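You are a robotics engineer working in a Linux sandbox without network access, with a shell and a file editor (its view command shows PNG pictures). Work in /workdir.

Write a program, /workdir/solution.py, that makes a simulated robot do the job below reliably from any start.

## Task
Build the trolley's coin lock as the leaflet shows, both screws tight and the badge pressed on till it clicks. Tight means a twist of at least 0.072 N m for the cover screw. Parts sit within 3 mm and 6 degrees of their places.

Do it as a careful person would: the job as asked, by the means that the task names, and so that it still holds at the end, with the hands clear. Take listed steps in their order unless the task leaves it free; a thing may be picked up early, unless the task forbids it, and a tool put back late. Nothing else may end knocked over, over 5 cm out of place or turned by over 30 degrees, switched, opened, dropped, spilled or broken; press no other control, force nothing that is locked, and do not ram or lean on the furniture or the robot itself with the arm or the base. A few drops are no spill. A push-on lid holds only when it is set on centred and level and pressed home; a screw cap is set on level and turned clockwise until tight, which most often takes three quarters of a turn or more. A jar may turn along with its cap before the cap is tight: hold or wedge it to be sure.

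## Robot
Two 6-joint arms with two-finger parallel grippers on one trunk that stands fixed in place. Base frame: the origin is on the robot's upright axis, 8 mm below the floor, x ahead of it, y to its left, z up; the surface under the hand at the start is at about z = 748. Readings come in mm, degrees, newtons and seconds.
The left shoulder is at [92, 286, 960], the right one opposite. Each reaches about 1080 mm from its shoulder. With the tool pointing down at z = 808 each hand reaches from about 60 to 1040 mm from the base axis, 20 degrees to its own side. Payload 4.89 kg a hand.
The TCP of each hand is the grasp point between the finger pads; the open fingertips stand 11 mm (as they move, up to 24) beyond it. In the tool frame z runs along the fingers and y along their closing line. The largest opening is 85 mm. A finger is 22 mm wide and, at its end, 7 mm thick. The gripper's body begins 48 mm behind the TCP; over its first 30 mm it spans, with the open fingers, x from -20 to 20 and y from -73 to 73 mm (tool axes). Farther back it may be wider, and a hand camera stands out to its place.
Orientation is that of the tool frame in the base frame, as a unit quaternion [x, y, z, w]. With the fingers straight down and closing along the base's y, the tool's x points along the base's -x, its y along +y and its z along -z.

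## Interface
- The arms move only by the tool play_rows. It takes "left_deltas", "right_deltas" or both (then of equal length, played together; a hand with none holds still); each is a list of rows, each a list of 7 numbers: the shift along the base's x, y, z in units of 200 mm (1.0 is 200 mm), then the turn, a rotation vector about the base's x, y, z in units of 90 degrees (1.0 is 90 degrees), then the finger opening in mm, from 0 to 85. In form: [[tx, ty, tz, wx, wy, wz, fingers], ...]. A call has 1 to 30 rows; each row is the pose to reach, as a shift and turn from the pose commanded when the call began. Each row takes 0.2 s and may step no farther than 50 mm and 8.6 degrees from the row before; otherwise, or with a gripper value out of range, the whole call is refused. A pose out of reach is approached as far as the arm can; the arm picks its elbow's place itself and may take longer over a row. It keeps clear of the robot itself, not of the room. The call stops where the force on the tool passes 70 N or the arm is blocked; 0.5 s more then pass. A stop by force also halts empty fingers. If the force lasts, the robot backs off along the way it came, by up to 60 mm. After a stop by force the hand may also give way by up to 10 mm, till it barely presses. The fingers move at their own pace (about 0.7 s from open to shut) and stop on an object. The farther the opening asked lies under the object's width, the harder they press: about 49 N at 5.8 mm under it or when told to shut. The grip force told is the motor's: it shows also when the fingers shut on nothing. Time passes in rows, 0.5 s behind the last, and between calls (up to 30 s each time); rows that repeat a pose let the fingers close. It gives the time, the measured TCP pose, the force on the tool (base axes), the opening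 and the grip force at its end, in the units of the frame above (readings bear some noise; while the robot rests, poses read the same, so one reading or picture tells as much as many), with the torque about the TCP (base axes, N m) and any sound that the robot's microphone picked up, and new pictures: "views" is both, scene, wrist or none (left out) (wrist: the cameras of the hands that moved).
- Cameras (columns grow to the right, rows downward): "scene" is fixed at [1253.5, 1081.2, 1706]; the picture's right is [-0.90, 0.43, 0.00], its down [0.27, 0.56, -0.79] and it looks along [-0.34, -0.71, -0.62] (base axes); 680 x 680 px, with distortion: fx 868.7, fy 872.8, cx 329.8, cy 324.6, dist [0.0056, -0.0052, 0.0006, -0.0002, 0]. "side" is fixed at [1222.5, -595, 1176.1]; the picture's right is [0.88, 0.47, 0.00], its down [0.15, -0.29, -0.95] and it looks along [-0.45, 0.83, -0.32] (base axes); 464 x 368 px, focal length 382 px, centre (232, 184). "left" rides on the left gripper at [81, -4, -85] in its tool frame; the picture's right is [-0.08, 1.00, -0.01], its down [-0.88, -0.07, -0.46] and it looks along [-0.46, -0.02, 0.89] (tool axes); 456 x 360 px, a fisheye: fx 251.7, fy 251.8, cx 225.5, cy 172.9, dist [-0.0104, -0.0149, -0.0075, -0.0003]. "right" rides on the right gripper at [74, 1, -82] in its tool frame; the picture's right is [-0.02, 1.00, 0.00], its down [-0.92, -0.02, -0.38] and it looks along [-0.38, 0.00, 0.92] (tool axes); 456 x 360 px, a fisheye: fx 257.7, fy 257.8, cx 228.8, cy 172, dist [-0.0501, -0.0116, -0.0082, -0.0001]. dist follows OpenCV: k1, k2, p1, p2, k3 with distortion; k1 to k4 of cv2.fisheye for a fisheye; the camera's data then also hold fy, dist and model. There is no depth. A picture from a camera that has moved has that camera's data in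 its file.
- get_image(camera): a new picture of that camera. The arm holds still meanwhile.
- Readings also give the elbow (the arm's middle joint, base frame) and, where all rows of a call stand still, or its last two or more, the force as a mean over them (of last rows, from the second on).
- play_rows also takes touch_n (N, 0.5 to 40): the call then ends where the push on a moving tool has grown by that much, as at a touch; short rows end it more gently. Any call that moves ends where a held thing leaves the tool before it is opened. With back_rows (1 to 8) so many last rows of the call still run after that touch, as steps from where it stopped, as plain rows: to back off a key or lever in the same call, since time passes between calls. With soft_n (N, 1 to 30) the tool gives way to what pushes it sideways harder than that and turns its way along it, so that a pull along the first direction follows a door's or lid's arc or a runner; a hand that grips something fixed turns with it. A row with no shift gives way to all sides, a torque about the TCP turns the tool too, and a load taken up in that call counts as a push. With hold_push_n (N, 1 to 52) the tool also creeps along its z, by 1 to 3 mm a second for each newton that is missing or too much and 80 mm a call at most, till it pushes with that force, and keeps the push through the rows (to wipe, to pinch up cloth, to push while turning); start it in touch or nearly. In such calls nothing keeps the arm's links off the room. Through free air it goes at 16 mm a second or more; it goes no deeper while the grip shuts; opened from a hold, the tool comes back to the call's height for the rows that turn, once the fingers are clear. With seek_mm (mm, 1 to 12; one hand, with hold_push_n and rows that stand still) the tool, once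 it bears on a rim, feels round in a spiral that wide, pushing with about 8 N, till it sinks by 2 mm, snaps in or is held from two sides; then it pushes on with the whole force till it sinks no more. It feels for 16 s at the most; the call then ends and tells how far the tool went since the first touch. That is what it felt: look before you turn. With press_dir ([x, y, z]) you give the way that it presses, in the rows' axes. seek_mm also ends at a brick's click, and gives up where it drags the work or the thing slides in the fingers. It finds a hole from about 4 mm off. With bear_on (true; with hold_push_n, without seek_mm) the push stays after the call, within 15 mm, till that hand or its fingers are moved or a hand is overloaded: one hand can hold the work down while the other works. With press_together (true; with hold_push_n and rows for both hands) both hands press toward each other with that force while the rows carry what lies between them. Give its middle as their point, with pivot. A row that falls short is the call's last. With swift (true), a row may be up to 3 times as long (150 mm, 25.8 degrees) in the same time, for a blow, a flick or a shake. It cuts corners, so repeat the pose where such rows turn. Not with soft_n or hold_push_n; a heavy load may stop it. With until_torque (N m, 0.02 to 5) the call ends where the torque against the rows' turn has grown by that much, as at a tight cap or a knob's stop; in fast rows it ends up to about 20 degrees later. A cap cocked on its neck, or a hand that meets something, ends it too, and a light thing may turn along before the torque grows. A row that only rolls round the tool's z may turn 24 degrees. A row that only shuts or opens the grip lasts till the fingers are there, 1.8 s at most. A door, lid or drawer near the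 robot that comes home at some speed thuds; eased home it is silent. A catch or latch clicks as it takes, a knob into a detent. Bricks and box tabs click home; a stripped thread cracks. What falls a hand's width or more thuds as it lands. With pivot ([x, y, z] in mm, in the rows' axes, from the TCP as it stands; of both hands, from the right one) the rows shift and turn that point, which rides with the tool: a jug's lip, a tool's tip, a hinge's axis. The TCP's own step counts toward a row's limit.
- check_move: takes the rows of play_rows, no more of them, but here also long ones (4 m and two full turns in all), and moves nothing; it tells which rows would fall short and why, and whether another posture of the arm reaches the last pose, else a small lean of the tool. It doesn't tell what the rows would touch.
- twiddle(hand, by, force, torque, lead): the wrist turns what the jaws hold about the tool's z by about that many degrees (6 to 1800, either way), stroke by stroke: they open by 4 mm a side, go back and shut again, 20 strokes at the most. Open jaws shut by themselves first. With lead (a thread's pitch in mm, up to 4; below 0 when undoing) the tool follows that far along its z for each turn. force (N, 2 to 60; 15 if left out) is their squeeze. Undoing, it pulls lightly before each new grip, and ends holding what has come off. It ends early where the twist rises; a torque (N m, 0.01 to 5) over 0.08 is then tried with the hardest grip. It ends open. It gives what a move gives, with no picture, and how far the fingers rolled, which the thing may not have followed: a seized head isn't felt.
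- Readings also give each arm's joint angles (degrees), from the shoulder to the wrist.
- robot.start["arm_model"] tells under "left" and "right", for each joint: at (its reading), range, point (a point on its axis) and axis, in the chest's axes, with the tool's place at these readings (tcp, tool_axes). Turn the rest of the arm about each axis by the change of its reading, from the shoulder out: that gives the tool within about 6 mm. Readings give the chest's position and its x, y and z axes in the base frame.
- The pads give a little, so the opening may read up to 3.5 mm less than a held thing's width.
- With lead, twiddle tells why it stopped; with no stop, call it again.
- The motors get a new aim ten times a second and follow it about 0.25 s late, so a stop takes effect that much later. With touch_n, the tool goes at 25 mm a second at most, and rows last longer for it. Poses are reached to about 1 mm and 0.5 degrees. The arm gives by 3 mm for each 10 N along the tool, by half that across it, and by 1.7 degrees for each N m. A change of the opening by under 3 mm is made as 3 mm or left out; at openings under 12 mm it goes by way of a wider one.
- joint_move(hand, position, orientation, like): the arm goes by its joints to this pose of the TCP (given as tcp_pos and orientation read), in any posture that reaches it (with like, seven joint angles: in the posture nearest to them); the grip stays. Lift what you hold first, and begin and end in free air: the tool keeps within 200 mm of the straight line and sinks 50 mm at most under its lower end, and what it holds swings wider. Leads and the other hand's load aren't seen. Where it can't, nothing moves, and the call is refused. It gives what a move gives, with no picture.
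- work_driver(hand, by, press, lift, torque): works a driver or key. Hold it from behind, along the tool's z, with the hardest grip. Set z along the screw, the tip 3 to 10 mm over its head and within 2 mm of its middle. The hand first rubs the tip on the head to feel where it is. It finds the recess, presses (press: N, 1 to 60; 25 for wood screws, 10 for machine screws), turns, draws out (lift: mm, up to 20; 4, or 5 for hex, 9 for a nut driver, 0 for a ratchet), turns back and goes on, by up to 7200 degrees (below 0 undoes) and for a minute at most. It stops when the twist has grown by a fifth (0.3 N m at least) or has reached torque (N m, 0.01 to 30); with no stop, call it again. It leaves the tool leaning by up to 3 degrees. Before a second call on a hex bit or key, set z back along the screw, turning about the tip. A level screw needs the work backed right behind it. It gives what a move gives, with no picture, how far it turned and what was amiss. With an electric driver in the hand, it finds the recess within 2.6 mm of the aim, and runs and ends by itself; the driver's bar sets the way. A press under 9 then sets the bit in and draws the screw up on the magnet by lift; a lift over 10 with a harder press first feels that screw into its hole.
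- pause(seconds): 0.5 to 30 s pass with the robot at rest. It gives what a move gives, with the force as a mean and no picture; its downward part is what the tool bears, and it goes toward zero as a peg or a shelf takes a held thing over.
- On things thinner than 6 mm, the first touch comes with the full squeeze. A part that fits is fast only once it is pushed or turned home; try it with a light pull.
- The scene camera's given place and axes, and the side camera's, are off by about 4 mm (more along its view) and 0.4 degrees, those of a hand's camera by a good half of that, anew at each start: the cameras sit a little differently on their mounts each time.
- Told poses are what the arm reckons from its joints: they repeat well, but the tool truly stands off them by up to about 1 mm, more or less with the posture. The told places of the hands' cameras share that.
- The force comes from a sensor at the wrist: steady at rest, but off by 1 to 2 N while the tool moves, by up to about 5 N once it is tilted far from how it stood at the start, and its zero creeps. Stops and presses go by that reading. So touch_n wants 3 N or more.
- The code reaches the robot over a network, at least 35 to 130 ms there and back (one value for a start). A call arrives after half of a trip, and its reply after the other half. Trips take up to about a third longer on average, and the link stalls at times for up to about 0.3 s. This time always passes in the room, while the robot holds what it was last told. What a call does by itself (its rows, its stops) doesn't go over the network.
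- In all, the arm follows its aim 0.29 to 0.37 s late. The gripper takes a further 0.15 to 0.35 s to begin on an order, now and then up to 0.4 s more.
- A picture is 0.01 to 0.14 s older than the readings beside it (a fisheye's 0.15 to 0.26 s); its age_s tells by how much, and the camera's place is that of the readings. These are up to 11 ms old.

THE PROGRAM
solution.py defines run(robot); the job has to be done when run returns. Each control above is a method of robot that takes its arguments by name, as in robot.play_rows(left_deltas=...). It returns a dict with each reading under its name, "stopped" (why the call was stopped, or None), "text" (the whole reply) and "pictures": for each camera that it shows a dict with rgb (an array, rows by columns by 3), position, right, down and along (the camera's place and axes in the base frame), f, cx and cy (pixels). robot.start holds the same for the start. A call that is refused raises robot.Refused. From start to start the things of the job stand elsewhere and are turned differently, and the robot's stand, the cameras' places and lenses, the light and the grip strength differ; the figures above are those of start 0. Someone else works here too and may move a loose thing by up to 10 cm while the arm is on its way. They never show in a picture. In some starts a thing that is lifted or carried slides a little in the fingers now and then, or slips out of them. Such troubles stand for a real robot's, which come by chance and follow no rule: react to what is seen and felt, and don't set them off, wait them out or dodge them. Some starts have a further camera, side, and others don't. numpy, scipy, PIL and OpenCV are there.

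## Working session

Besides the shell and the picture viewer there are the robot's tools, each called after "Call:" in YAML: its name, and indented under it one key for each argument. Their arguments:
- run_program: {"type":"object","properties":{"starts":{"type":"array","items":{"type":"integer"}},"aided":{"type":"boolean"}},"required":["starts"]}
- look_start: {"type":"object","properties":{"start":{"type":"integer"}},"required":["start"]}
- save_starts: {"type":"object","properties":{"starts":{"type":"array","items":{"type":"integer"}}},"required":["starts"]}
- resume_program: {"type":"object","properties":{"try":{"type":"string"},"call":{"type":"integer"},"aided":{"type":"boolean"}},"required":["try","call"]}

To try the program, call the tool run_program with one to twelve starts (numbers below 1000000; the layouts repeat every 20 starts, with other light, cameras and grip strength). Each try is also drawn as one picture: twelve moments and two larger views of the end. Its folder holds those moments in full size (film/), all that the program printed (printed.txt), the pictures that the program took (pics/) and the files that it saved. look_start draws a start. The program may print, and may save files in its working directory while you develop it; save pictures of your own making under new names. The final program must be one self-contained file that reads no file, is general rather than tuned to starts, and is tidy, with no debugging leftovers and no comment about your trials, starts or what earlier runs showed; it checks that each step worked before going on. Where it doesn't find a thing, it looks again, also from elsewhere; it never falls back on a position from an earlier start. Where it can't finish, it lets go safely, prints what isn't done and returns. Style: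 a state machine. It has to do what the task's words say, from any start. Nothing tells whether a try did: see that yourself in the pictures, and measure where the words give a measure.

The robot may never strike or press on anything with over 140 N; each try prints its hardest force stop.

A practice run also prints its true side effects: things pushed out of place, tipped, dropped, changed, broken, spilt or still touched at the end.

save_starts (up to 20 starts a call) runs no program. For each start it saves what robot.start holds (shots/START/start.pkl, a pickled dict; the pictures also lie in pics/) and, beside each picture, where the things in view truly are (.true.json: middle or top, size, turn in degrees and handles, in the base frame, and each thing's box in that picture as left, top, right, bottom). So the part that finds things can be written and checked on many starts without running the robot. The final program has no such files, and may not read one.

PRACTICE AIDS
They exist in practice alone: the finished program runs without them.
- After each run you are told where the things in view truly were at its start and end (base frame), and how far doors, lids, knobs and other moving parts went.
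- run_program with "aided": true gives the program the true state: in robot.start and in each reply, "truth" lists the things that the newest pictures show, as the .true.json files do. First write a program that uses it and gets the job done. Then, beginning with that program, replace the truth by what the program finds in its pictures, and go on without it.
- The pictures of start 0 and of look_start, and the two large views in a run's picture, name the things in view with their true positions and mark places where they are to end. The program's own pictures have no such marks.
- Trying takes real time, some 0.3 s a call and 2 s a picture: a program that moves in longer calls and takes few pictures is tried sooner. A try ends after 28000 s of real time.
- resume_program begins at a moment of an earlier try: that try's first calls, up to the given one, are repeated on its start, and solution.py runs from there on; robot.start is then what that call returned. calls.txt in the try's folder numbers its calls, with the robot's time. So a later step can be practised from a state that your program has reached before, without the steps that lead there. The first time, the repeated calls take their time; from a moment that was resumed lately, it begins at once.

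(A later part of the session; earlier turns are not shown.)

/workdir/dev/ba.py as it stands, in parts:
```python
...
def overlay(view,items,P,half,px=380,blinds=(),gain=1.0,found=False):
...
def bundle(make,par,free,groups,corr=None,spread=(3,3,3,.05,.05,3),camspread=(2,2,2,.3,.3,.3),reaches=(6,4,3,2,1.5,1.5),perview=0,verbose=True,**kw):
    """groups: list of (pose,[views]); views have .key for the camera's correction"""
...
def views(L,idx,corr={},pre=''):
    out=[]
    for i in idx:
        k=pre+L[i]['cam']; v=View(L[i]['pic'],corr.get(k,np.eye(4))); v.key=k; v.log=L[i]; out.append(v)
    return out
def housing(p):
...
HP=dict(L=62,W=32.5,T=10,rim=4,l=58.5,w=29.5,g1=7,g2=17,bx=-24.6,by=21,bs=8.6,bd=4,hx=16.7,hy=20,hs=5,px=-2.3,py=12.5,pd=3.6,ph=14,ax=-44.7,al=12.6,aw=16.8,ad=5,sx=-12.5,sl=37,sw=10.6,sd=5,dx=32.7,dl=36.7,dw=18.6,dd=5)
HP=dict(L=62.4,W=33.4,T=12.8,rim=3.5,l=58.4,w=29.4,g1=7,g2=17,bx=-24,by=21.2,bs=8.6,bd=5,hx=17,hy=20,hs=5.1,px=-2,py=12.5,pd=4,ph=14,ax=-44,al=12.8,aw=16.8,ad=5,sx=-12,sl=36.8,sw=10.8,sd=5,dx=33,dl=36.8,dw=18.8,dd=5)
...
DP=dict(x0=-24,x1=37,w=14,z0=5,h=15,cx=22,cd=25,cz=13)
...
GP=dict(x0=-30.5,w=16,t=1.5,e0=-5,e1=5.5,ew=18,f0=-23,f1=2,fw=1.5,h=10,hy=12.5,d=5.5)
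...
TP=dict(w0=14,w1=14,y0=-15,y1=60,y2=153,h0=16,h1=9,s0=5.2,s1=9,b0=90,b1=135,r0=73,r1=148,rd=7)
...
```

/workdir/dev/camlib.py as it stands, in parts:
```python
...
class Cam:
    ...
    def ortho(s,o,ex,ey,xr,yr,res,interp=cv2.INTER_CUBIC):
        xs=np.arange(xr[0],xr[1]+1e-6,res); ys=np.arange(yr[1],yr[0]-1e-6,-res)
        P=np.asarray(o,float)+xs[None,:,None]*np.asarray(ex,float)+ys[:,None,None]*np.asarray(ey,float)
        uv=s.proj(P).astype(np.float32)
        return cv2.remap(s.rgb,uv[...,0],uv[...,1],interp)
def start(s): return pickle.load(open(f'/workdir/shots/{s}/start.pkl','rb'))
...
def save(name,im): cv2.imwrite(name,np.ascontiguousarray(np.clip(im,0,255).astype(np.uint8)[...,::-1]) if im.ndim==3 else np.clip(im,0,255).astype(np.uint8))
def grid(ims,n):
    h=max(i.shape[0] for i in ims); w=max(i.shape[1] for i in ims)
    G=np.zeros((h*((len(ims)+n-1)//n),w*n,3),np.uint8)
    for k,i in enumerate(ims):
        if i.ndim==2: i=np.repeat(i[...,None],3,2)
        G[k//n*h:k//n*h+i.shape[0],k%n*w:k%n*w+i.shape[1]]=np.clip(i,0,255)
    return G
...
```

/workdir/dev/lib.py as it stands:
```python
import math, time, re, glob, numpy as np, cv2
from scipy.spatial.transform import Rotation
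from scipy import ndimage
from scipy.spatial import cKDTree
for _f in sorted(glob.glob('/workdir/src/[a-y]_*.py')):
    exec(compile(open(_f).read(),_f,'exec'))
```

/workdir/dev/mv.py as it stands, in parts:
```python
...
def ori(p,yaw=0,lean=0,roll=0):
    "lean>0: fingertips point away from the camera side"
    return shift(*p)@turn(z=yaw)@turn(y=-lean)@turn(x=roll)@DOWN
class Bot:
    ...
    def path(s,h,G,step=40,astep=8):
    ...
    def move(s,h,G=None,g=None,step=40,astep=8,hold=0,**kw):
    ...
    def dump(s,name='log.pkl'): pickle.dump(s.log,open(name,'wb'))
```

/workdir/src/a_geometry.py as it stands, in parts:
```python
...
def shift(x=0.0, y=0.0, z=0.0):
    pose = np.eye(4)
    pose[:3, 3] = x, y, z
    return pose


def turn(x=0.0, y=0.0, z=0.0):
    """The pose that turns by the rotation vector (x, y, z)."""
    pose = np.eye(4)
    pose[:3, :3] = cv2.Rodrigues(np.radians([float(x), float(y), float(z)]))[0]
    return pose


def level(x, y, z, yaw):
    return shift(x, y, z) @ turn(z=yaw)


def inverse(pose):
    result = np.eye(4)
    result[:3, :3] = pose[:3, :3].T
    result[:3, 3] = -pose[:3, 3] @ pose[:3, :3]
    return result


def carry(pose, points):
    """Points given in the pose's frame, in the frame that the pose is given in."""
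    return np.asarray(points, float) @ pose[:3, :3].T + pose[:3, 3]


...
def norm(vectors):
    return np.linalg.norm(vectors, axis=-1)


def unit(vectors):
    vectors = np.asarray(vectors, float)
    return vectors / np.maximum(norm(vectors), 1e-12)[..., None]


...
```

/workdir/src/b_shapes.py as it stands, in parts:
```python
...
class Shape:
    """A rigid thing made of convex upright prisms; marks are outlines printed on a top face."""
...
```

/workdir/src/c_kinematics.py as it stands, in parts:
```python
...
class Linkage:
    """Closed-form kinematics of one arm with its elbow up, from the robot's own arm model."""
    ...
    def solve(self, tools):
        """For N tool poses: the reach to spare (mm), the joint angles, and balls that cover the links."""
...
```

View /workdir/tmp/v.png

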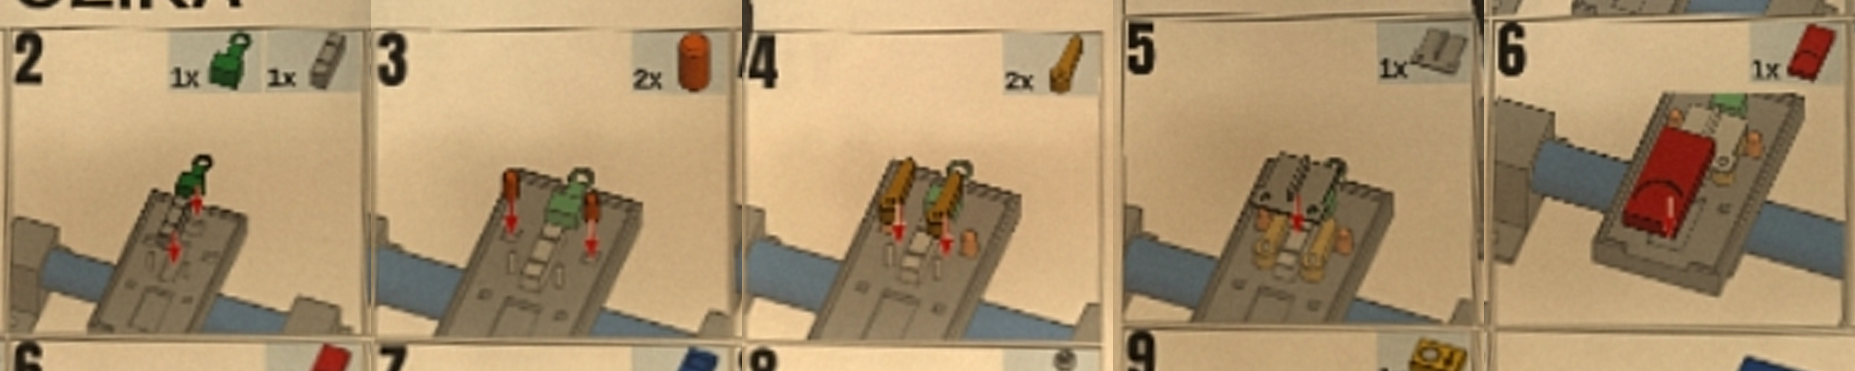

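View /workdir/tmp/w.png

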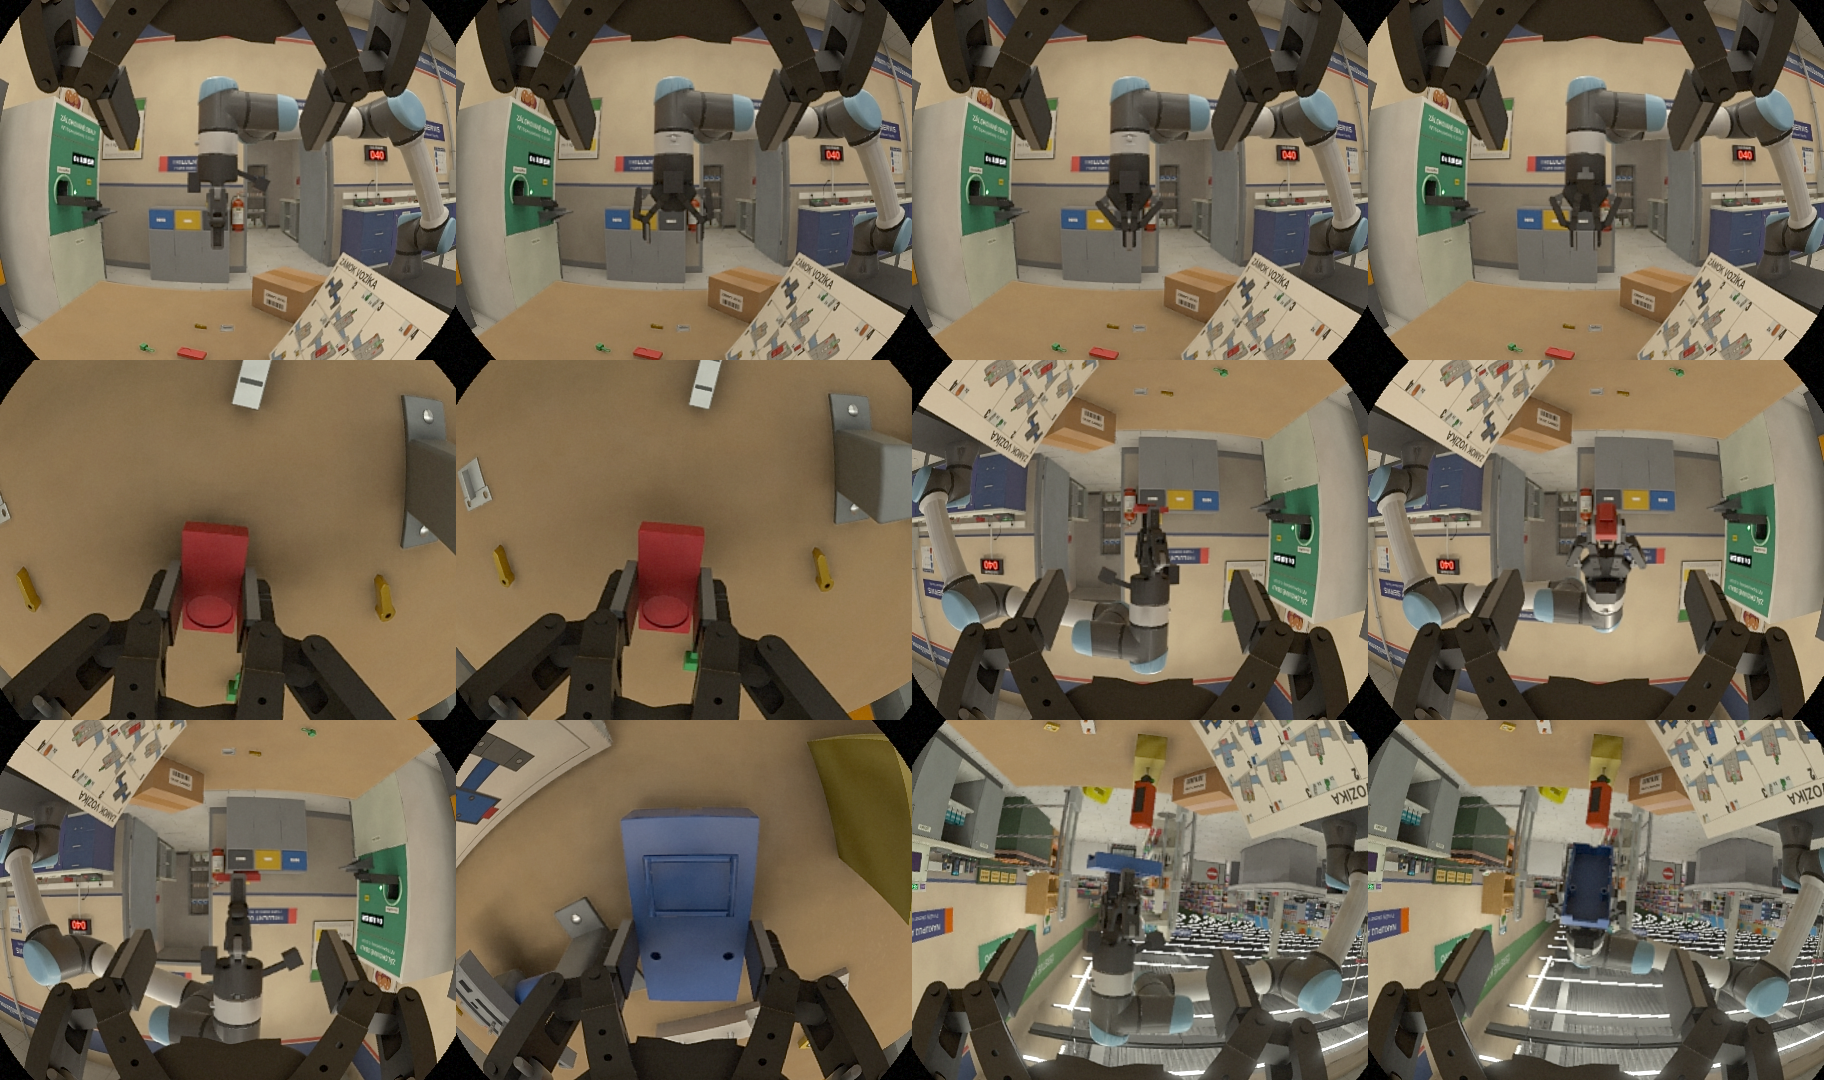

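```bash
cd /workdir && cat >> dev/camlib.py <<'E'
def gridded2(c,o,ex,ey,xr,yr,res,step=10,gam=.55):
    im=(255*(c.ortho(o,ex,ey,xr,yr,res)/255.)**gam).astype(np.uint8)
    for x in np.arange(np.ceil(xr[0]/step)*step,xr[1],step):
        u=int(round((x-xr[0])/res)); cv2.putText(im,f'{x:.0f}',(u-8,12),0,0.35,(255,255,0),1)
        for y in np.arange(np.ceil(yr[0]/step)*step,yr[1],step):
            v=int(round((yr[1]-y)/res)); cv2.drawMarker(im,(u,v),(255,255,0),0,3,1); cv2.putText(im,f'{y:.0f}',(2,v+4),0,0.35,(255,255,0),1)
    return im
E
cat > tmp/a.py <<'E'
import sys; sys.path.insert(0,'dev')
from ba import *
from camlib import gridded2
L=pickle.load(open('runs/006_start33/log.pkl','rb'))
vs=views(L,range(6,11)); sh=Shape(*housing(HP))
best=max((fit(sh,level(777+dx,15+dy,799,-2),vs[:1],(9,9,3,.01,.01,3),(8,6,4,2)) for dx in(-10,0,10) for dy in(-20,-10,0,10)),key=lambda r:r[1])
p,(H,),corr,sh=bundle(housing,HP,[],[(best[0],vs)],perview=.03)
print('strip rel', carry(inverse(H),[891,120.5,739]), carry(inverse(pickle.load(open('tmp/h25.pkl','rb'))[1]),[848.4,280.4,745.3]))
vs=views(L,range(17,25))
p,(T,),c,sh=bundle(plate,GP,[],[(level(725,-346,739.2,-2)@shift(12),vs)],reaches=(8,6,4,3),spread=(3,3,.3,.01,.01,3),spacing=1)
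p,(T,),c,sh=bundle(plate,{**GP,'x0':-30,'e0':-6,'e1':6,'f0':-26,'f1':0},list(GP),[(T,vs)],c,reaches=(4,3,2,1.5,1.5),spread=(3,3,.3,.01,.01,3),spacing=1,perview=.03)
corr.update(c); pickle.dump((H,corr),open('tmp/c33.pkl','wb'))
im2=[overlay(vs[i],[(sh,T)],carry(T,sh.middle),27) for i in(0,2,4,5)]
def cam(i):
    c=Cam(L[i]['pic']); v=views(L,[i],corr)[0]; c.pos=v.eye; c.R=v.pose[:3,:3]; return c
ims=[]
T=L[11]['told']['right']; ims.append(gridded2(cam(11),T[:3,3],T[:3,0],-T[:3,2],(-100,200),(-30,320),.6,20))
T=L[12]['told']['right']; ims.append(gridded2(cam(12),T[:3,3],T[:3,1],-T[:3,2],(-80,80),(-35,140),.3,10))
T=L[14]['told']['right']; ims.append(gridded2(cam(14),T[:3,3],T[:3,1],-T[:3,2],(-80,80),(-35,140),.3,10))
save('tmp/v.png',grid(ims,3))
T=L[34]['told']['right']; im2.append(gridded2(cam(34),T[:3,3],-T[:3,0],-T[:3,2],(-42,42),(-60,24),.22,10))
T=L[30]['told']['right']; im2.append(gridded2(cam(30),T[:3,3],-T[:3,0],-T[:3,2],(-42,42),(-60,24),.22,10))
T=L[32]['told']['right']; im2.append(gridded2(cam(32),carry(T,[0,0,29]),-T[:3,0],T[:3,1],(-42,42),(-42,42),.22,10))
T=L[42]['told']['left']; im2.append(gridded2(cam(42),carry(T,[0,0,40]),-T[:3,0],T[:3,1],(-70,70),(-70,70),.37,10))
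save('tmp/w.png',grid(im2,4))
print([ (L[i]['read']['left_tcp_pos'],L[i]['read']['right_tcp_pos']) for i in(11,30,32,34,40,42,44)])
st=start(33); k=Linkage(st['arm_model']['left'],np.array(st['chest position']))
sp,j,c,r=k.solve(L[38]['told']['left']); print(j,'forearm end',c[0,25],'wrist',c[0,30],'elbow',c[0,12])
E
python3 tmp/a.py
```

```text
support 0.83 med|e| 0.168 {}
  pose [777.47  12.52 798.57] yaw -1.72 tilt 0.20
  cam left [-0.32 -0.35 -2.13] [ 0.07 -0.    0.21]
strip rel [110.44 111.29 -59.28] [110.28 109.96 -59.9 ]
support 0.53 med|e| 0.593 {}
  pose [ 737.31 -346.49  739.16] yaw -2.16 tilt 0.01
  cam right [-2.44 -0.97 -1.24] [ 1.13 -0.14  0.16]
support 0.89 med|e| 0.151 {'x0': -29.49, 'w': 15.16, 't': 0.05, 'e0': -5.54, 'e1': 5.52, 'ew': 17.51, 'f0': -25.68, 'f1': -1.87, 'fw': 0.86, 'h': 7.76, 'hy': 12.39, 'd': 5.67}
  pose [ 736.94 -346.38  740.31] yaw -1.99 tilt 0.00
  cam right [-2.65 -3.37  1.11] [ 0.27 -0.1   0.06]
[([750.1, 150.0, 1150.3], [750.1, -199.4, 1029.8]), ([750.3, 150.7, 1150.1], [750.5, -199.9, 1099.6]), ([750.1, 150.7, 1150.4], [750.0, -95.0, 1120.0]), ([750.1, 150.8, 1150.4], [750.1, -94.8, 1120.2]), ([773.5, 183.3, 1099.7], [750.3, -149.7, 1149.9]), ([750.3, 110.8, 1120.5], [750.3, -149.7, 1149.9]), ([749.2, 110.4, 1110.0], [750.3, -149.7, 1149.9])]
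[[  8.2   48.3   76.52 125.87  90.15 -16.76]] forearm end [ 691.58  321.93 1018.99] wrist [ 673.45  196.16 1018.99] elbow [ 373.06  367.85 1242.82]
```

View /workdir/tmp/v.png

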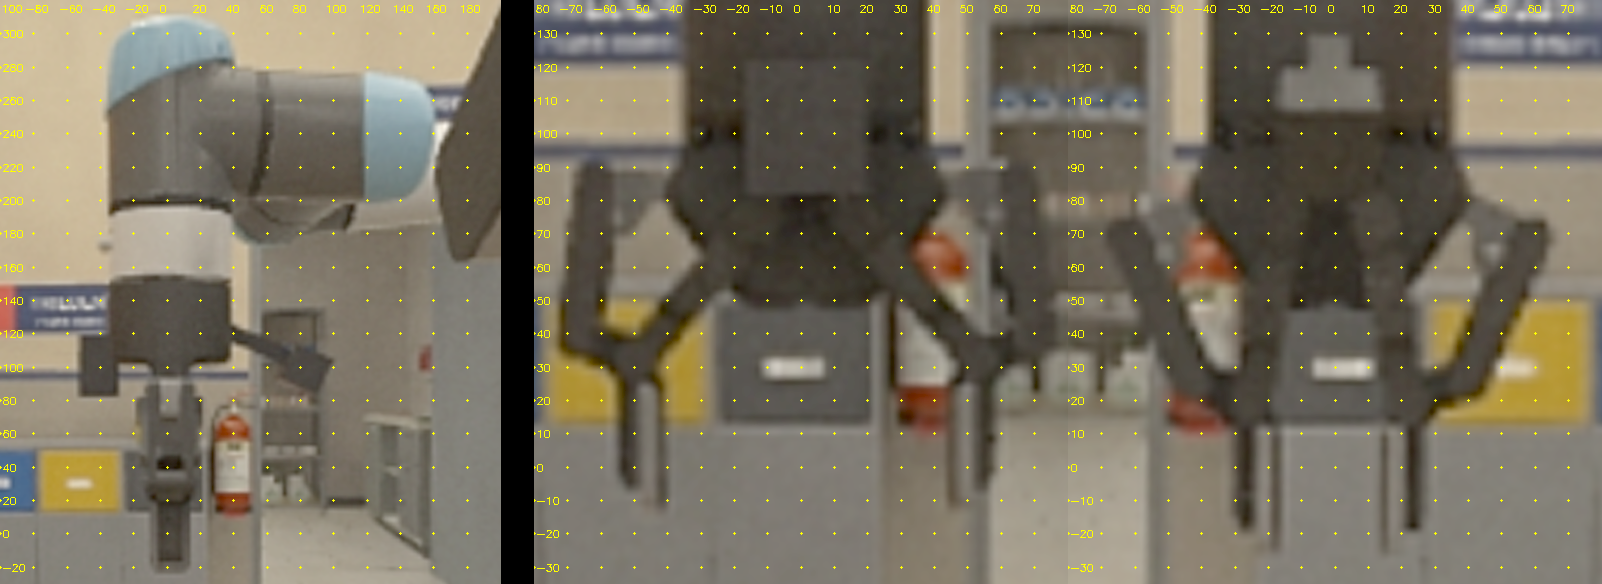

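View /workdir/tmp/w.png

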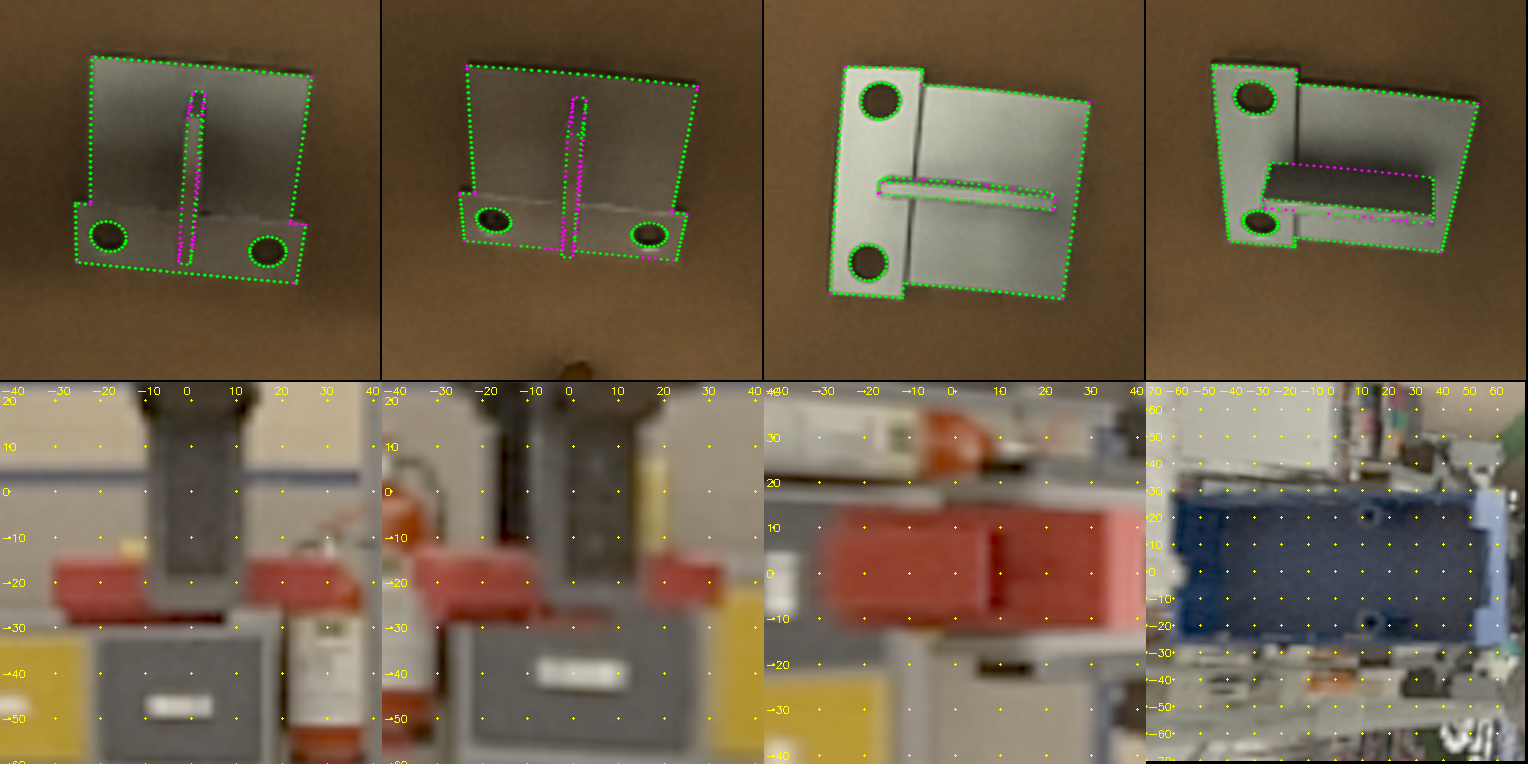

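```bash
cd /workdir
cat > tmp/a.py <<'E'
import sys; sys.path.insert(0,'dev')
from ba import *
def rel(k,T,P,name):
    sp,j,c,r=k.solve(T); c=c[0]; e=c[12]; f=c[25]; ax=unit(f-e); side=unit(c[30]-f); up=np.cross(ax,side); up*=np.sign(up[2])
    d=np.array([norm(P-x).min() for x in c]); i=(d-r).argmin(); q=P[norm(P-c[i]).argmin()]
    print(name,'ball',i,'dist %.0f'%d[i],'rel forearm end (along,side,up)',np.array([ax,side,up])@(q-f),j[0])
def drv(x,y,z,yaw): return carry(level(x,y,z+226,yaw),[[a,b,-h] for a in np.linspace(-19,19,9) for b in np.linspace(-19,19,9) for h in(1,10,20,30,40)])
def leaf(x,y,z,yaw,W): return carry(level(x,y,z,yaw)@shift(.22*W)@turn(y=60),[[-a*.73*W,b*W,0] for a in np.linspace(0,1,60) for b in np.linspace(-.5,.5,80)])
st=start(33); K={h:Linkage(st['arm_model'][h],np.array(st['chest position'])) for h in('left','right')}
L=pickle.load(open('runs/006_start33/log.pkl','rb'))
for i in(37,38,39): print([(t['centre'],t['yaw'],t['tilt'],t['foot_top_z']) for t in L[i]['read']['truth'] if t['name']=='electric cross screwdriver'])
rel(K['left'],L[38]['told']['left'],drv(748,332,739,0),'cover')
L=pickle.load(open('runs/005_start25/log.pkl','rb'))
for i in(55,60,67,54,58,59,62,63,64,65,66): rel(K['left'],L[i]['told']['left'],drv(668,461,745,9),'drv%d'%i)
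for i in(3,2): rel(K['right'],L[i]['told']['right'],leaf(535,112,745,15,430),'leaf%d'%i)
for i in(4,5,10,11,12,13,14): rel(K['right'],L[i]['told']['right'],leaf(535,112,745,15,430),'leaf%d'%i)
for i in(34,35,36,37,38,39,40,41): rel(K['left'],L[i]['told']['left'],leaf(535,112,745,15,430),'leaf%d'%i); print('   ',(L[i]['told']['left']-L[i]['cmd']['left'])[:3,3])
corr=pickle.load(open('tmp/c25.pkl','rb'))
for x0 in(-18.3,-19,-20):
  bundle(drawer,{**DP,'x0':x0,'x1':x0+61,'cx':x0+46},['x0','x1','w','z0','h','cx','cd','cz'],[(level(866.2,-23.4,745.3,-38.7)@shift(-24-x0),views(L,(38,39,34,35)))],corr,reaches=(1.5,1.5,1.5),spread=(3,3,.01,.01,.01,3),camspread=np.ones(6)*.001,perview=.03,spacing=1)
E
python3 tmp/a.py; cat > solution.py <<'E'
import sys, os
sys.path.insert(0,'/workdir/dev')
from mv import *
def run(robot):
    b=Bot(robot); h='left'; out=[]
    T0=ori([850,150,850],9)
    b.move(h,ori([850,150,1100],9)); b.move(h,T0,hold=3)
    def rec(tag):
        out.append((tag,b.T[h][:3,3]-T0[:3,3],np.array(b.last['left_tcp_pos'])-T0[:3,3],b.last['left_joint angles'],b.last['left_force'],b.last['time_s']))
    for d in np.arange(0,4,.2): b.move(h,shift(d)@T0); rec('x')
    for d in np.arange(0,4,.2): b.move(h,shift(3.8,d)@T0); rec('y')
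    for d in np.arange(0,2,.2): b.move(h,shift(3.8,3.8,-d)@T0); rec('z')
    for d in np.arange(0,1.6,.2):
        b.move(h,shift(0,d,10)@T0); b.move(h,shift(0,d,0)@T0); rec('fromabove')
    for d in np.arange(0,1.6,.2):
        b.move(h,shift(-6,d-6,6)@T0); b.move(h,shift(0,d,0)@T0,step=2); rec('diag')
    for k in range(4):
        b.move(h,shift(-6,-6,6)@T0); b.move(h,shift(0,0,0)@T0,step=2); rec('same')
        b.move(h,hold=10); rec('hold')
    pickle.dump(out,open('out.pkl','wb'))
E
```

```text
[([748.0, 332.0, 898.0], 88.0, 0, [831.0, 965.0])]
[([747.0, 335.0, 898.0], 108.0, 1, [830.0, 965.0])]
[([748.0, 335.0, 898.0], 108.0, 2, [830.0, 966.0])]
cover ball 26 dist 65 rel forearm end (along,side,up) [ 59.52 -24.71 -25.59] [  8.2   48.3   76.52 125.87  90.15 -16.76]
drv55 ball 26 dist 51 rel forearm end (along,side,up) [ -3.84 -23.1  -50.74] [ -0.82  51.52  71.6  139.93  92.25   7.43]
drv60 ball 28 dist 48 rel forearm end (along,side,up) [  8.79  55.53 -47.43] [ -9.29  49.4   75.2  140.6   89.56   0.39]
drv67 ball 31 dist 53 rel forearm end (along,side,up) [-38.42 120.62 -60.87] [-13.97  54.68  66.63 133.11  92.12   9.97]
drv54 ball 23 dist 97 rel forearm end (along,side,up) [-57.52 -14.07 -96.3 ] [ -1.64  57.59  55.1  112.7   89.89   7.19]
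drv58 ball 23 dist 102 rel forearm end (along,side,up) [-72.06  19.08 -99.67] [ -8.12  59.02  52.23 111.02  89.9    0.94]
drv59 ball 24 dist 86 rel forearm end (along,side,up) [-38.7   18.33 -83.12] [ -8.06  55.08  61.69 116.77  89.89   1.01]
drv62 ball 31 dist 53 rel forearm end (along,side,up) [  3.09 124.92 -60.55] [-17.01  48.71  75.18 123.7   89.69  96.82]
drv63 ball 31 dist 51 rel forearm end (along,side,up) [  5.92 146.37 -53.44] [-19.9   47.91  77.67 125.37  89.7   93.93]
drv64 ball 24 dist 70 rel forearm end (along,side,up) [-34.64  22.06 -66.25] [ -8.4   54.99  64.56 110.51 118.68 107.82]
drv65 ball 31 dist 79 rel forearm end (along,side,up) [-45.38 120.1  -82.54] [-14.36  54.98  62.67 117.54  90.12   9.76]
drv66 ball 31 dist 106 rel forearm end (along,side,up) [-87.52 115.68 -87.61] [-14.83  60.56  52.29 112.74  90.12   9.41]
leaf3 ball 31 dist 170 rel forearm end (along,side,up) [ -57.24  263.34 -106.67] [  6.03  62.86  63.55 163.45 100.21  13.66]
leaf2 ball 8 dist 213 rel forearm end (along,side,up) [-229.19  259.91  -67.93] [  4.9   63.38  53.24 135.82  95.32  15.19]
leaf4 ball 8 dist 171 rel forearm end (along,side,up) [-270.82  243.7   -62.01] [  6.76  70.09  33.08 103.16  90.41 -71.96]
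leaf5 ball 8 dist 229 rel forearm end (along,side,up) [-259.24  308.12  -84.03] [ -0.85  63.62  51.25 120.58  60.7  -78.26]
leaf10 ball 31 dist 145 rel forearm end (along,side,up) [ -95.73  171.72 -122.48] [ 14.72  57.77  57.96 115.4   89.93   9.11]
leaf11 ball 31 dist 175 rel forearm end (along,side,up) [-126.82  175.45 -135.26] [ 14.36  62.99  47.4  110.05  89.93   8.29]
leaf12 ball 31 dist 35 rel forearm end (along,side,up) [-11.16 158.23 -33.72] [ 16.05  52.58  81.46 163.15  94.81   8.64]
leaf13 ball 31 dist 108 rel forearm end (along,side,up) [ -71.9   137.62 -102.68] [ 18.15  54.41  64.8  119.22  90.26 -77.53]
leaf14 ball 31 dist 129 rel forearm end (along,side,up) [-57.92 221.77 -89.53] [  9.62  52.05  74.03 128.03  60.44 -85.57]
leaf34 ball 10 dist 80 rel forearm end (along,side,up) [-368.43   44.75  -76.71] [ 17.76  71.25  30.45 101.62  89.78 -53.43]
    [-0.42  0.02  0.1 ]
leaf35 ball 10 dist 148 rel forearm end (along,side,up) [-313.22   42.14 -125.26] [ 11.24  61.22  59.06 136.44  64.41 -55.77]
    [0.05 0.35 0.3 ]
leaf36 ball 15 dist 151 rel forearm end (along,side,up) [-298.62   30.37 -148.11] [  17.2    57.64   51.77  109.52   89.8  -143.58]
    [0.02 0.02 0.4 ]
leaf37 ball 10 dist 78 rel forearm end (along,side,up) [-384.89   50.85  -77.26] [ 14.24  71.63  29.53 101.16  90.    33.46]
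    [-0.12 -0.32  1.1 ]
leaf38 ball 11 dist 69 rel forearm end (along,side,up) [-385.1     7.15  -68.71] [ 19.89  72.89  31.3  118.5   85.19 -18.64]
    [-0.31 -0.02  0.1 ]
leaf39 ball 11 dist 105 rel forearm end (along,side,up) [-346.29    4.04  -94.47] [ 18.37  67.67  51.75 152.48  78.36 -17.24]
    [-0.29 -0.03 -0.1 ]
leaf40 ball 11 dist 100 rel forearm end (along,side,up) [-370.32    3.78  -97.22] [ 19.73  68.42  35.48 104.01  90.   160.58]
    [-0.41 -0.17  0.4 ]
leaf41 ball 16 dist 133 rel forearm end (along,side,up) [-278.7    41.21 -125.74] [ 18.26  58.9   57.18 125.43  86.35 159.36]
    [-0.27 -0.16  0.1 ]
support 0.79 med|e| 0.117 {'x0': -17.99, 'x1': 42.64, 'w': 13.88, 'z0': 5.07, 'h': 14.63, 'cx': 27.56, 'cd': 24.49, 'cz': 12.52}
  pose [861.52 -19.64 745.3 ] yaw -38.71 tilt 0.00
support 0.84 med|e| 0.116 {'x0': -20.47, 'x1': 40.2, 'w': 13.89, 'z0': 5.02, 'h': 14.58, 'cx': 25.12, 'cd': 24.51, 'cz': 12.47}
  pose [863.48 -21.22 745.3 ] yaw -38.71 tilt 0.00
support 0.85 med|e| 0.109 {'x0': -20.64, 'x1': 40.0, 'w': 13.88, 'z0': 5.06, 'h': 14.61, 'cx': 24.92, 'cd': 24.5, 'cz': 12.51}
  pose [863.6  -21.31 745.3 ] yaw -38.70 tilt 0.00
```

Call:
run_program:
  starts: [25]
  aided: true

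```text
start 25: the program ran to its end; ended at 112 s after 95 calls; force stops 0; side effects: none; picture: runs/007_start25/film.png
truly, at the start (base frame, mm): coin drawer middle [871.0, -27.0, 752.0], turned 51.0 degrees; locking slide middle [662.0, -147.0, 752.0], turned -112.0 degrees; chain anchor middle [827.0, 471.0, 752.0], turned -156.0 degrees; pawl buffer middle [834.0, 369.0, 756.0], turned 99.0 degrees; pawl middle [796.0, -17.0, 750.0], turned 56.0 degrees; pawl buffer middle [827.0, 414.0, 756.0], turned 99.0 degrees; pawl middle [850.0, 59.0, 750.0], turned -71.0 degrees; guide plate middle [912.0, -224.0, 750.0], turned 79.0 degrees; lock cover middle [718.0, 354.0, 759.0], turned 102.0 degrees; cover screw middle [848.0, 281.0, 765.0], turned 99.0 degrees; cover screw middle [841.0, 325.0, 765.0], turned 99.0 degrees; coin badge middle [771.0, -88.0, 750.0], turned -174.0 degrees; electric cross screwdriver middle [668.0, 461.0, 904.0], turned 99.0 degrees; way bar (green end pushed in: it drives in; red: o middle [672.0, 462.0, 853.0], slid to 5.0 (shut -5.0, open 5.0); cross screwdriver middle [652.0, 545.0, 846.0], turned 99.0 degrees; electric cross screwdriver shaft middle [667.0, 461.0, 800.0], turned to 0.0 degrees (shut 0.0, open 360.0)
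truly, at the end (base frame, mm): coin drawer middle [871.0, -27.0, 752.0], turned 51.0 degrees; locking slide middle [662.0, -147.0, 752.0], turned -112.0 degrees; chain anchor middle [827.0, 471.0, 752.0], turned -156.0 degrees; pawl buffer middle [834.0, 369.0, 756.0], turned 99.0 degrees; pawl middle [796.0, -17.0, 750.0], turned 56.0 degrees; pawl buffer middle [827.0, 414.0, 756.0], turned 99.0 degrees; pawl middle [850.0, 59.0, 750.0], turned -71.0 degrees; guide plate middle [912.0, -224.0, 750.0], turned 79.0 degrees; lock cover middle [718.0, 354.0, 759.0], turned 102.0 degrees; cover screw middle [848.0, 281.0, 765.0], turned 99.0 degrees; cover screw middle [841.0, 325.0, 765.0], turned 99.0 degrees; coin badge middle [771.0, -88.0, 750.0], turned -174.0 degrees; leaflet middle [535.0, 112.0, 881.0], turned 105.0 degrees; stock carton middle [623.0, -366.0, 802.0], turned 146.0 degrees; way bar (green end pushed in: it drives in; red: o middle [672.0, 462.0, 853.0], slid to 5.0 (shut -5.0, open 5.0); electric cross screwdriver shaft middle [667.0, 461.0, 800.0], turned to 0.0 degrees (shut 0.0, open 360.0)
truly, parts that move: way bar (green end pushed in: it drives in; red: o slides from -5 (shut) to 5 (open) mm: 5 at the start, 5 to 5 on the way, 5 at the end; electric cross screwdriver shaft turns from 0 (shut) to 360 (open) degrees: 0 at the start, 0 to 0 on the way, 0 at the end
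UNREACHABLE left [ 850.  150. 1100.] -8.0
```

```bash
cd /workdir && python3 -c "
import pickle,glob,numpy as np
np.set_printoptions(suppress=True,precision=1,linewidth=200)
o=pickle.load(open(sorted(glob.glob('runs/*/out.pkl'))[-1],'rb'))
for t,c,m,j,f,ts in o: print(t,c,'err',m-c,[j[i] for i in(0,1,3,4,5,6)])
"
```

```text
x [0. 0. 0.] err [-0.3 -0.2  0. ] [9.7, 55.0, 51.5, 106.6, 90.1, 18.7]
x [0.2 0.  0. ] err [-0.5 -0.2 -0.1] [9.7, 55.0, 51.5, 106.6, 90.1, 18.7]
x [0.4 0.  0. ] err [-0.7 -0.2 -0.1] [9.7, 55.0, 51.5, 106.6, 90.1, 18.7]
x [0.6 0.  0. ] err [-0.9 -0.2 -0.1] [9.7, 55.0, 51.5, 106.6, 90.1, 18.7]
x [0.8 0.  0. ] err [-0.2  0.4 -0.3] [9.6, 55.1, 51.4, 106.5, 90.1, 18.7]
x [1. 0. 0.] err [ 0.2 -0.4 -0.4] [9.7, 55.3, 51.1, 106.4, 90.1, 18.7]
x [1.2 0.  0. ] err [ 0.  -0.4 -0.4] [9.7, 55.2, 51.1, 106.4, 90.1, 18.7]
x [1.4 0.  0. ] err [-0.2 -0.4 -0.4] [9.7, 55.2, 51.1, 106.4, 90.1, 18.7]
x [1.6 0.  0. ] err [-0.4 -0.4 -0.4] [9.7, 55.2, 51.1, 106.4, 90.1, 18.7]
x [1.8 0.  0. ] err [-0.6 -0.4 -0.4] [9.7, 55.2, 51.1, 106.4, 90.1, 18.7]
x [2. 0. 0.] err [-0.1  0.5 -0.2] [9.6, 55.3, 50.9, 106.3, 90.1, 18.7]
x [2.2 0.  0. ] err [-0.4  0.3  0. ] [9.6, 55.3, 51.0, 106.3, 90.1, 18.7]
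x [2.4 0.  0. ] err [-0.6  0.3  0. ] [9.6, 55.3, 51.0, 106.3, 90.1, 18.7]
x [2.6 0.  0. ] err [-0.8  0.3  0. ] [9.6, 55.3, 51.0, 106.3, 90.1, 18.7]
x [2.8 0.  0. ] err [-0.4 -0.7 -0.2] [9.7, 55.5, 50.7, 106.1, 90.1, 18.7]
x [3. 0. 0.] err [ 0.1  0.  -0.1] [9.6, 55.6, 50.5, 106.1, 90.1, 18.7]
x [3.2 0.  0. ] err [-0.1  0.   0. ] [9.6, 55.6, 50.5, 106.1, 90.1, 18.7]
x [3.4 0.  0. ] err [-0.3  0.   0. ] [9.6, 55.6, 50.5, 106.1, 90.1, 18.7]
x [3.6 0.  0. ] err [-0.5  0.   0. ] [9.6, 55.6, 50.5, 106.1, 90.1, 18.7]
x [3.8 0.  0. ] err [-0.7  0.   0. ] [9.6, 55.6, 50.5, 106.1, 90.1, 18.7]
y [3.8 0.  0. ] err [-0.7  0.   0. ] [9.6, 55.6, 50.5, 106.1, 90.1, 18.7]
y [3.8 0.2 0. ] err [-0.7 -0.2  0. ] [9.6, 55.6, 50.5, 106.1, 90.1, 18.7]
y [3.8 0.4 0. ] err [ 0.1  0.1 -0.2] [9.6, 55.6, 50.4, 106.0, 90.1, 18.6]
y [3.8 0.6 0. ] err [ 0.1 -0.2  0. ] [9.6, 55.6, 50.4, 106.0, 90.1, 18.7]
y [3.8 0.8 0. ] err [ 0.1 -0.4  0. ] [9.6, 55.6, 50.4, 106.0, 90.1, 18.7]
y [3.8 1.  0. ] err [ 0.1 -0.6  0. ] [9.6, 55.6, 50.4, 106.0, 90.1, 18.7]
y [3.8 1.2 0. ] err [ 0.1 -0.8  0. ] [9.6, 55.6, 50.4, 106.0, 90.1, 18.7]
y [3.8 1.4 0. ] err [0.  0.2 0.1] [9.5, 55.6, 50.5, 106.1, 90.1, 18.6]
y [3.8 1.6 0. ] err [-0.1 -0.1 -0.1] [9.5, 55.6, 50.5, 106.1, 90.1, 18.6]
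y [3.8 1.8 0. ] err [-0.1 -0.3  0. ] [9.5, 55.6, 50.5, 106.1, 90.1, 18.6]
y [3.8 2.  0. ] err [-0.1 -0.5 -0.1] [9.5, 55.6, 50.5, 106.1, 90.1, 18.6]
y [3.8 2.2 0. ] err [-0.1 -0.7  0. ] [9.5, 55.6, 50.5, 106.1, 90.1, 18.6]
y [3.8 2.4 0. ] err [0.2 0.1 0. ] [9.4, 55.5, 50.5, 106.1, 90.1, 18.5]
y [3.8 2.6 0. ] err [ 0.2 -0.2  0.1] [9.5, 55.5, 50.5, 106.1, 90.1, 18.5]
y [3.8 2.8 0. ] err [ 0.2 -0.4  0.1] [9.5, 55.5, 50.5, 106.1, 90.1, 18.5]
y [3.8 3.  0. ] err [ 0.2 -0.6  0.1] [9.4, 55.5, 50.5, 106.1, 90.1, 18.5]
y [3.8 3.2 0. ] err [-0.4  0.1  0.1] [9.4, 55.4, 50.8, 106.2, 90.1, 18.5]
y [3.8 3.4 0. ] err [-0.5 -0.1  0. ] [9.4, 55.4, 50.8, 106.2, 90.1, 18.5]
y [3.8 3.6 0. ] err [-0.5 -0.3  0. ] [9.4, 55.4, 50.8, 106.2, 90.1, 18.5]
y [3.8 3.8 0. ] err [-0.5 -0.5  0. ] [9.4, 55.4, 50.8, 106.2, 90.1, 18.5]
z [3.8 3.8 0. ] err [-0.5 -0.5  0. ] [9.4, 55.4, 50.8, 106.2, 90.1, 18.5]
z [ 3.8  3.8 -0.2] err [-0.5 -0.5  0.2] [9.4, 55.4, 50.8, 106.2, 90.1, 18.5]
z [ 3.8  3.8 -0.4] err [-0.5 -0.5  0.4] [9.4, 55.4, 50.8, 106.2, 90.1, 18.5]
z [ 3.8  3.8 -0.6] err [ 0.1  0.1 -0.4] [9.4, 55.5, 50.7, 106.2, 90.1, 18.4]
z [ 3.8  3.8 -0.8] err [-0.1 -0.1  0.2] [9.4, 55.5, 50.7, 106.2, 90.1, 18.4]
z [ 3.8  3.8 -1. ] err [-0.1  0.   0.3] [9.4, 55.5, 50.7, 106.2, 90.1, 18.4]
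z [ 3.8  3.8 -1.2] err [0.  0.  0.6] [9.4, 55.5, 50.7, 106.2, 90.1, 18.4]
z [ 3.8  3.8 -1.4] err [ 0.1 -0.2 -0.4] [9.4, 55.5, 50.8, 106.3, 90.1, 18.4]
z [ 3.8  3.8 -1.6] err [ 0.1 -0.2  0.2] [9.4, 55.5, 50.8, 106.3, 90.1, 18.4]
z [ 3.8  3.8 -1.8] err [ 0.1 -0.2  0.4] [9.4, 55.5, 50.8, 106.3, 90.1, 18.4]
fromabove [0. 0. 0.] err [-0.1  0.1  0.5] [9.7, 55.0, 51.5, 106.5, 90.1, 18.7]
fromabove [0.  0.2 0. ] err [-0.1 -0.1 -0.3] [9.7, 55.0, 51.5, 106.5, 90.1, 18.7]
fromabove [0.  0.4 0. ] err [-0.3 -0.1 -0.2] [9.7, 55.0, 51.5, 106.5, 90.1, 18.7]
fromabove [0.  0.6 0. ] err [-0.4 -0.5  0.4] [9.7, 55.0, 51.5, 106.5, 90.1, 18.7]
fromabove [0.  0.8 0. ] err [-0.1 -0.3  0.2] [9.6, 55.0, 51.5, 106.5, 90.1, 18.7]
fromabove [0. 1. 0.] err [-0.4  0.2  0.8] [9.6, 54.9, 51.7, 106.6, 90.1, 18.7]
fromabove [0.  1.2 0. ] err [-0.1 -0.4 -0.2] [9.6, 55.0, 51.6, 106.6, 90.1, 18.7]
fromabove [0.  1.4 0. ] err [-0.4 -0.5  0.1] [9.6, 54.9, 51.7, 106.6, 90.1, 18.7]
diag [0. 0. 0.] err [ 0.2  0.  -0.1] [9.7, 55.1, 51.4, 106.5, 90.1, 18.7]
diag [0.  0.2 0. ] err [ 0.  -0.1  0. ] [9.7, 55.0, 51.5, 106.5, 90.1, 18.7]
diag [0.  0.4 0. ] err [-0.2 -0.5  0.3] [9.7, 55.0, 51.5, 106.5, 90.1, 18.7]
diag [0.  0.6 0. ] err [ 0.  -0.4  0.6] [9.7, 55.0, 51.5, 106.5, 90.1, 18.7]
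diag [0.  0.8 0. ] err [ 0.2 -0.3  0.3] [9.6, 55.0, 51.5, 106.5, 90.1, 18.7]
diag [0. 1. 0.] err [ 0.1 -0.3  0.2] [9.6, 55.0, 51.6, 106.5, 90.1, 18.7]
diag [0.  1.2 0. ] err [-0.1 -0.2  0.2] [9.6, 55.0, 51.5, 106.5, 90.1, 18.7]
diag [0.  1.4 0. ] err [-0.1 -0.5 -0.2] [9.6, 55.0, 51.6, 106.6, 90.1, 18.7]
same [0. 0. 0.] err [ 0.1 -0.4  0.5] [9.7, 55.1, 51.4, 106.5, 90.1, 18.7]
hold [0. 0. 0.] err [ 0.1 -0.3  0.4] [9.7, 55.0, 51.5, 106.5, 90.1, 18.7]
same [0. 0. 0.] err [-0.4 -0.3 -0.1] [9.7, 55.0, 51.5, 106.6, 90.1, 18.8]
hold [0. 0. 0.] err [-0.5 -0.4 -0.2] [9.7, 55.0, 51.5, 106.6, 90.1, 18.8]
same [0. 0. 0.] err [ 0.2 -0.2  0. ] [9.7, 55.1, 51.4, 106.5, 90.1, 18.7]
hold [0. 0. 0.] err [ 0.1 -0.2 -0.1] [9.7, 55.1, 51.5, 106.5, 90.1, 18.7]
same [0. 0. 0.] err [-0.1 -0.1 -0.1] [9.7, 55.0, 51.5, 106.5, 90.1, 18.8]
hold [0. 0. 0.] err [-0.2 -0.2 -0.1] [9.7, 55.0, 51.5, 106.6, 90.1, 18.8]
```

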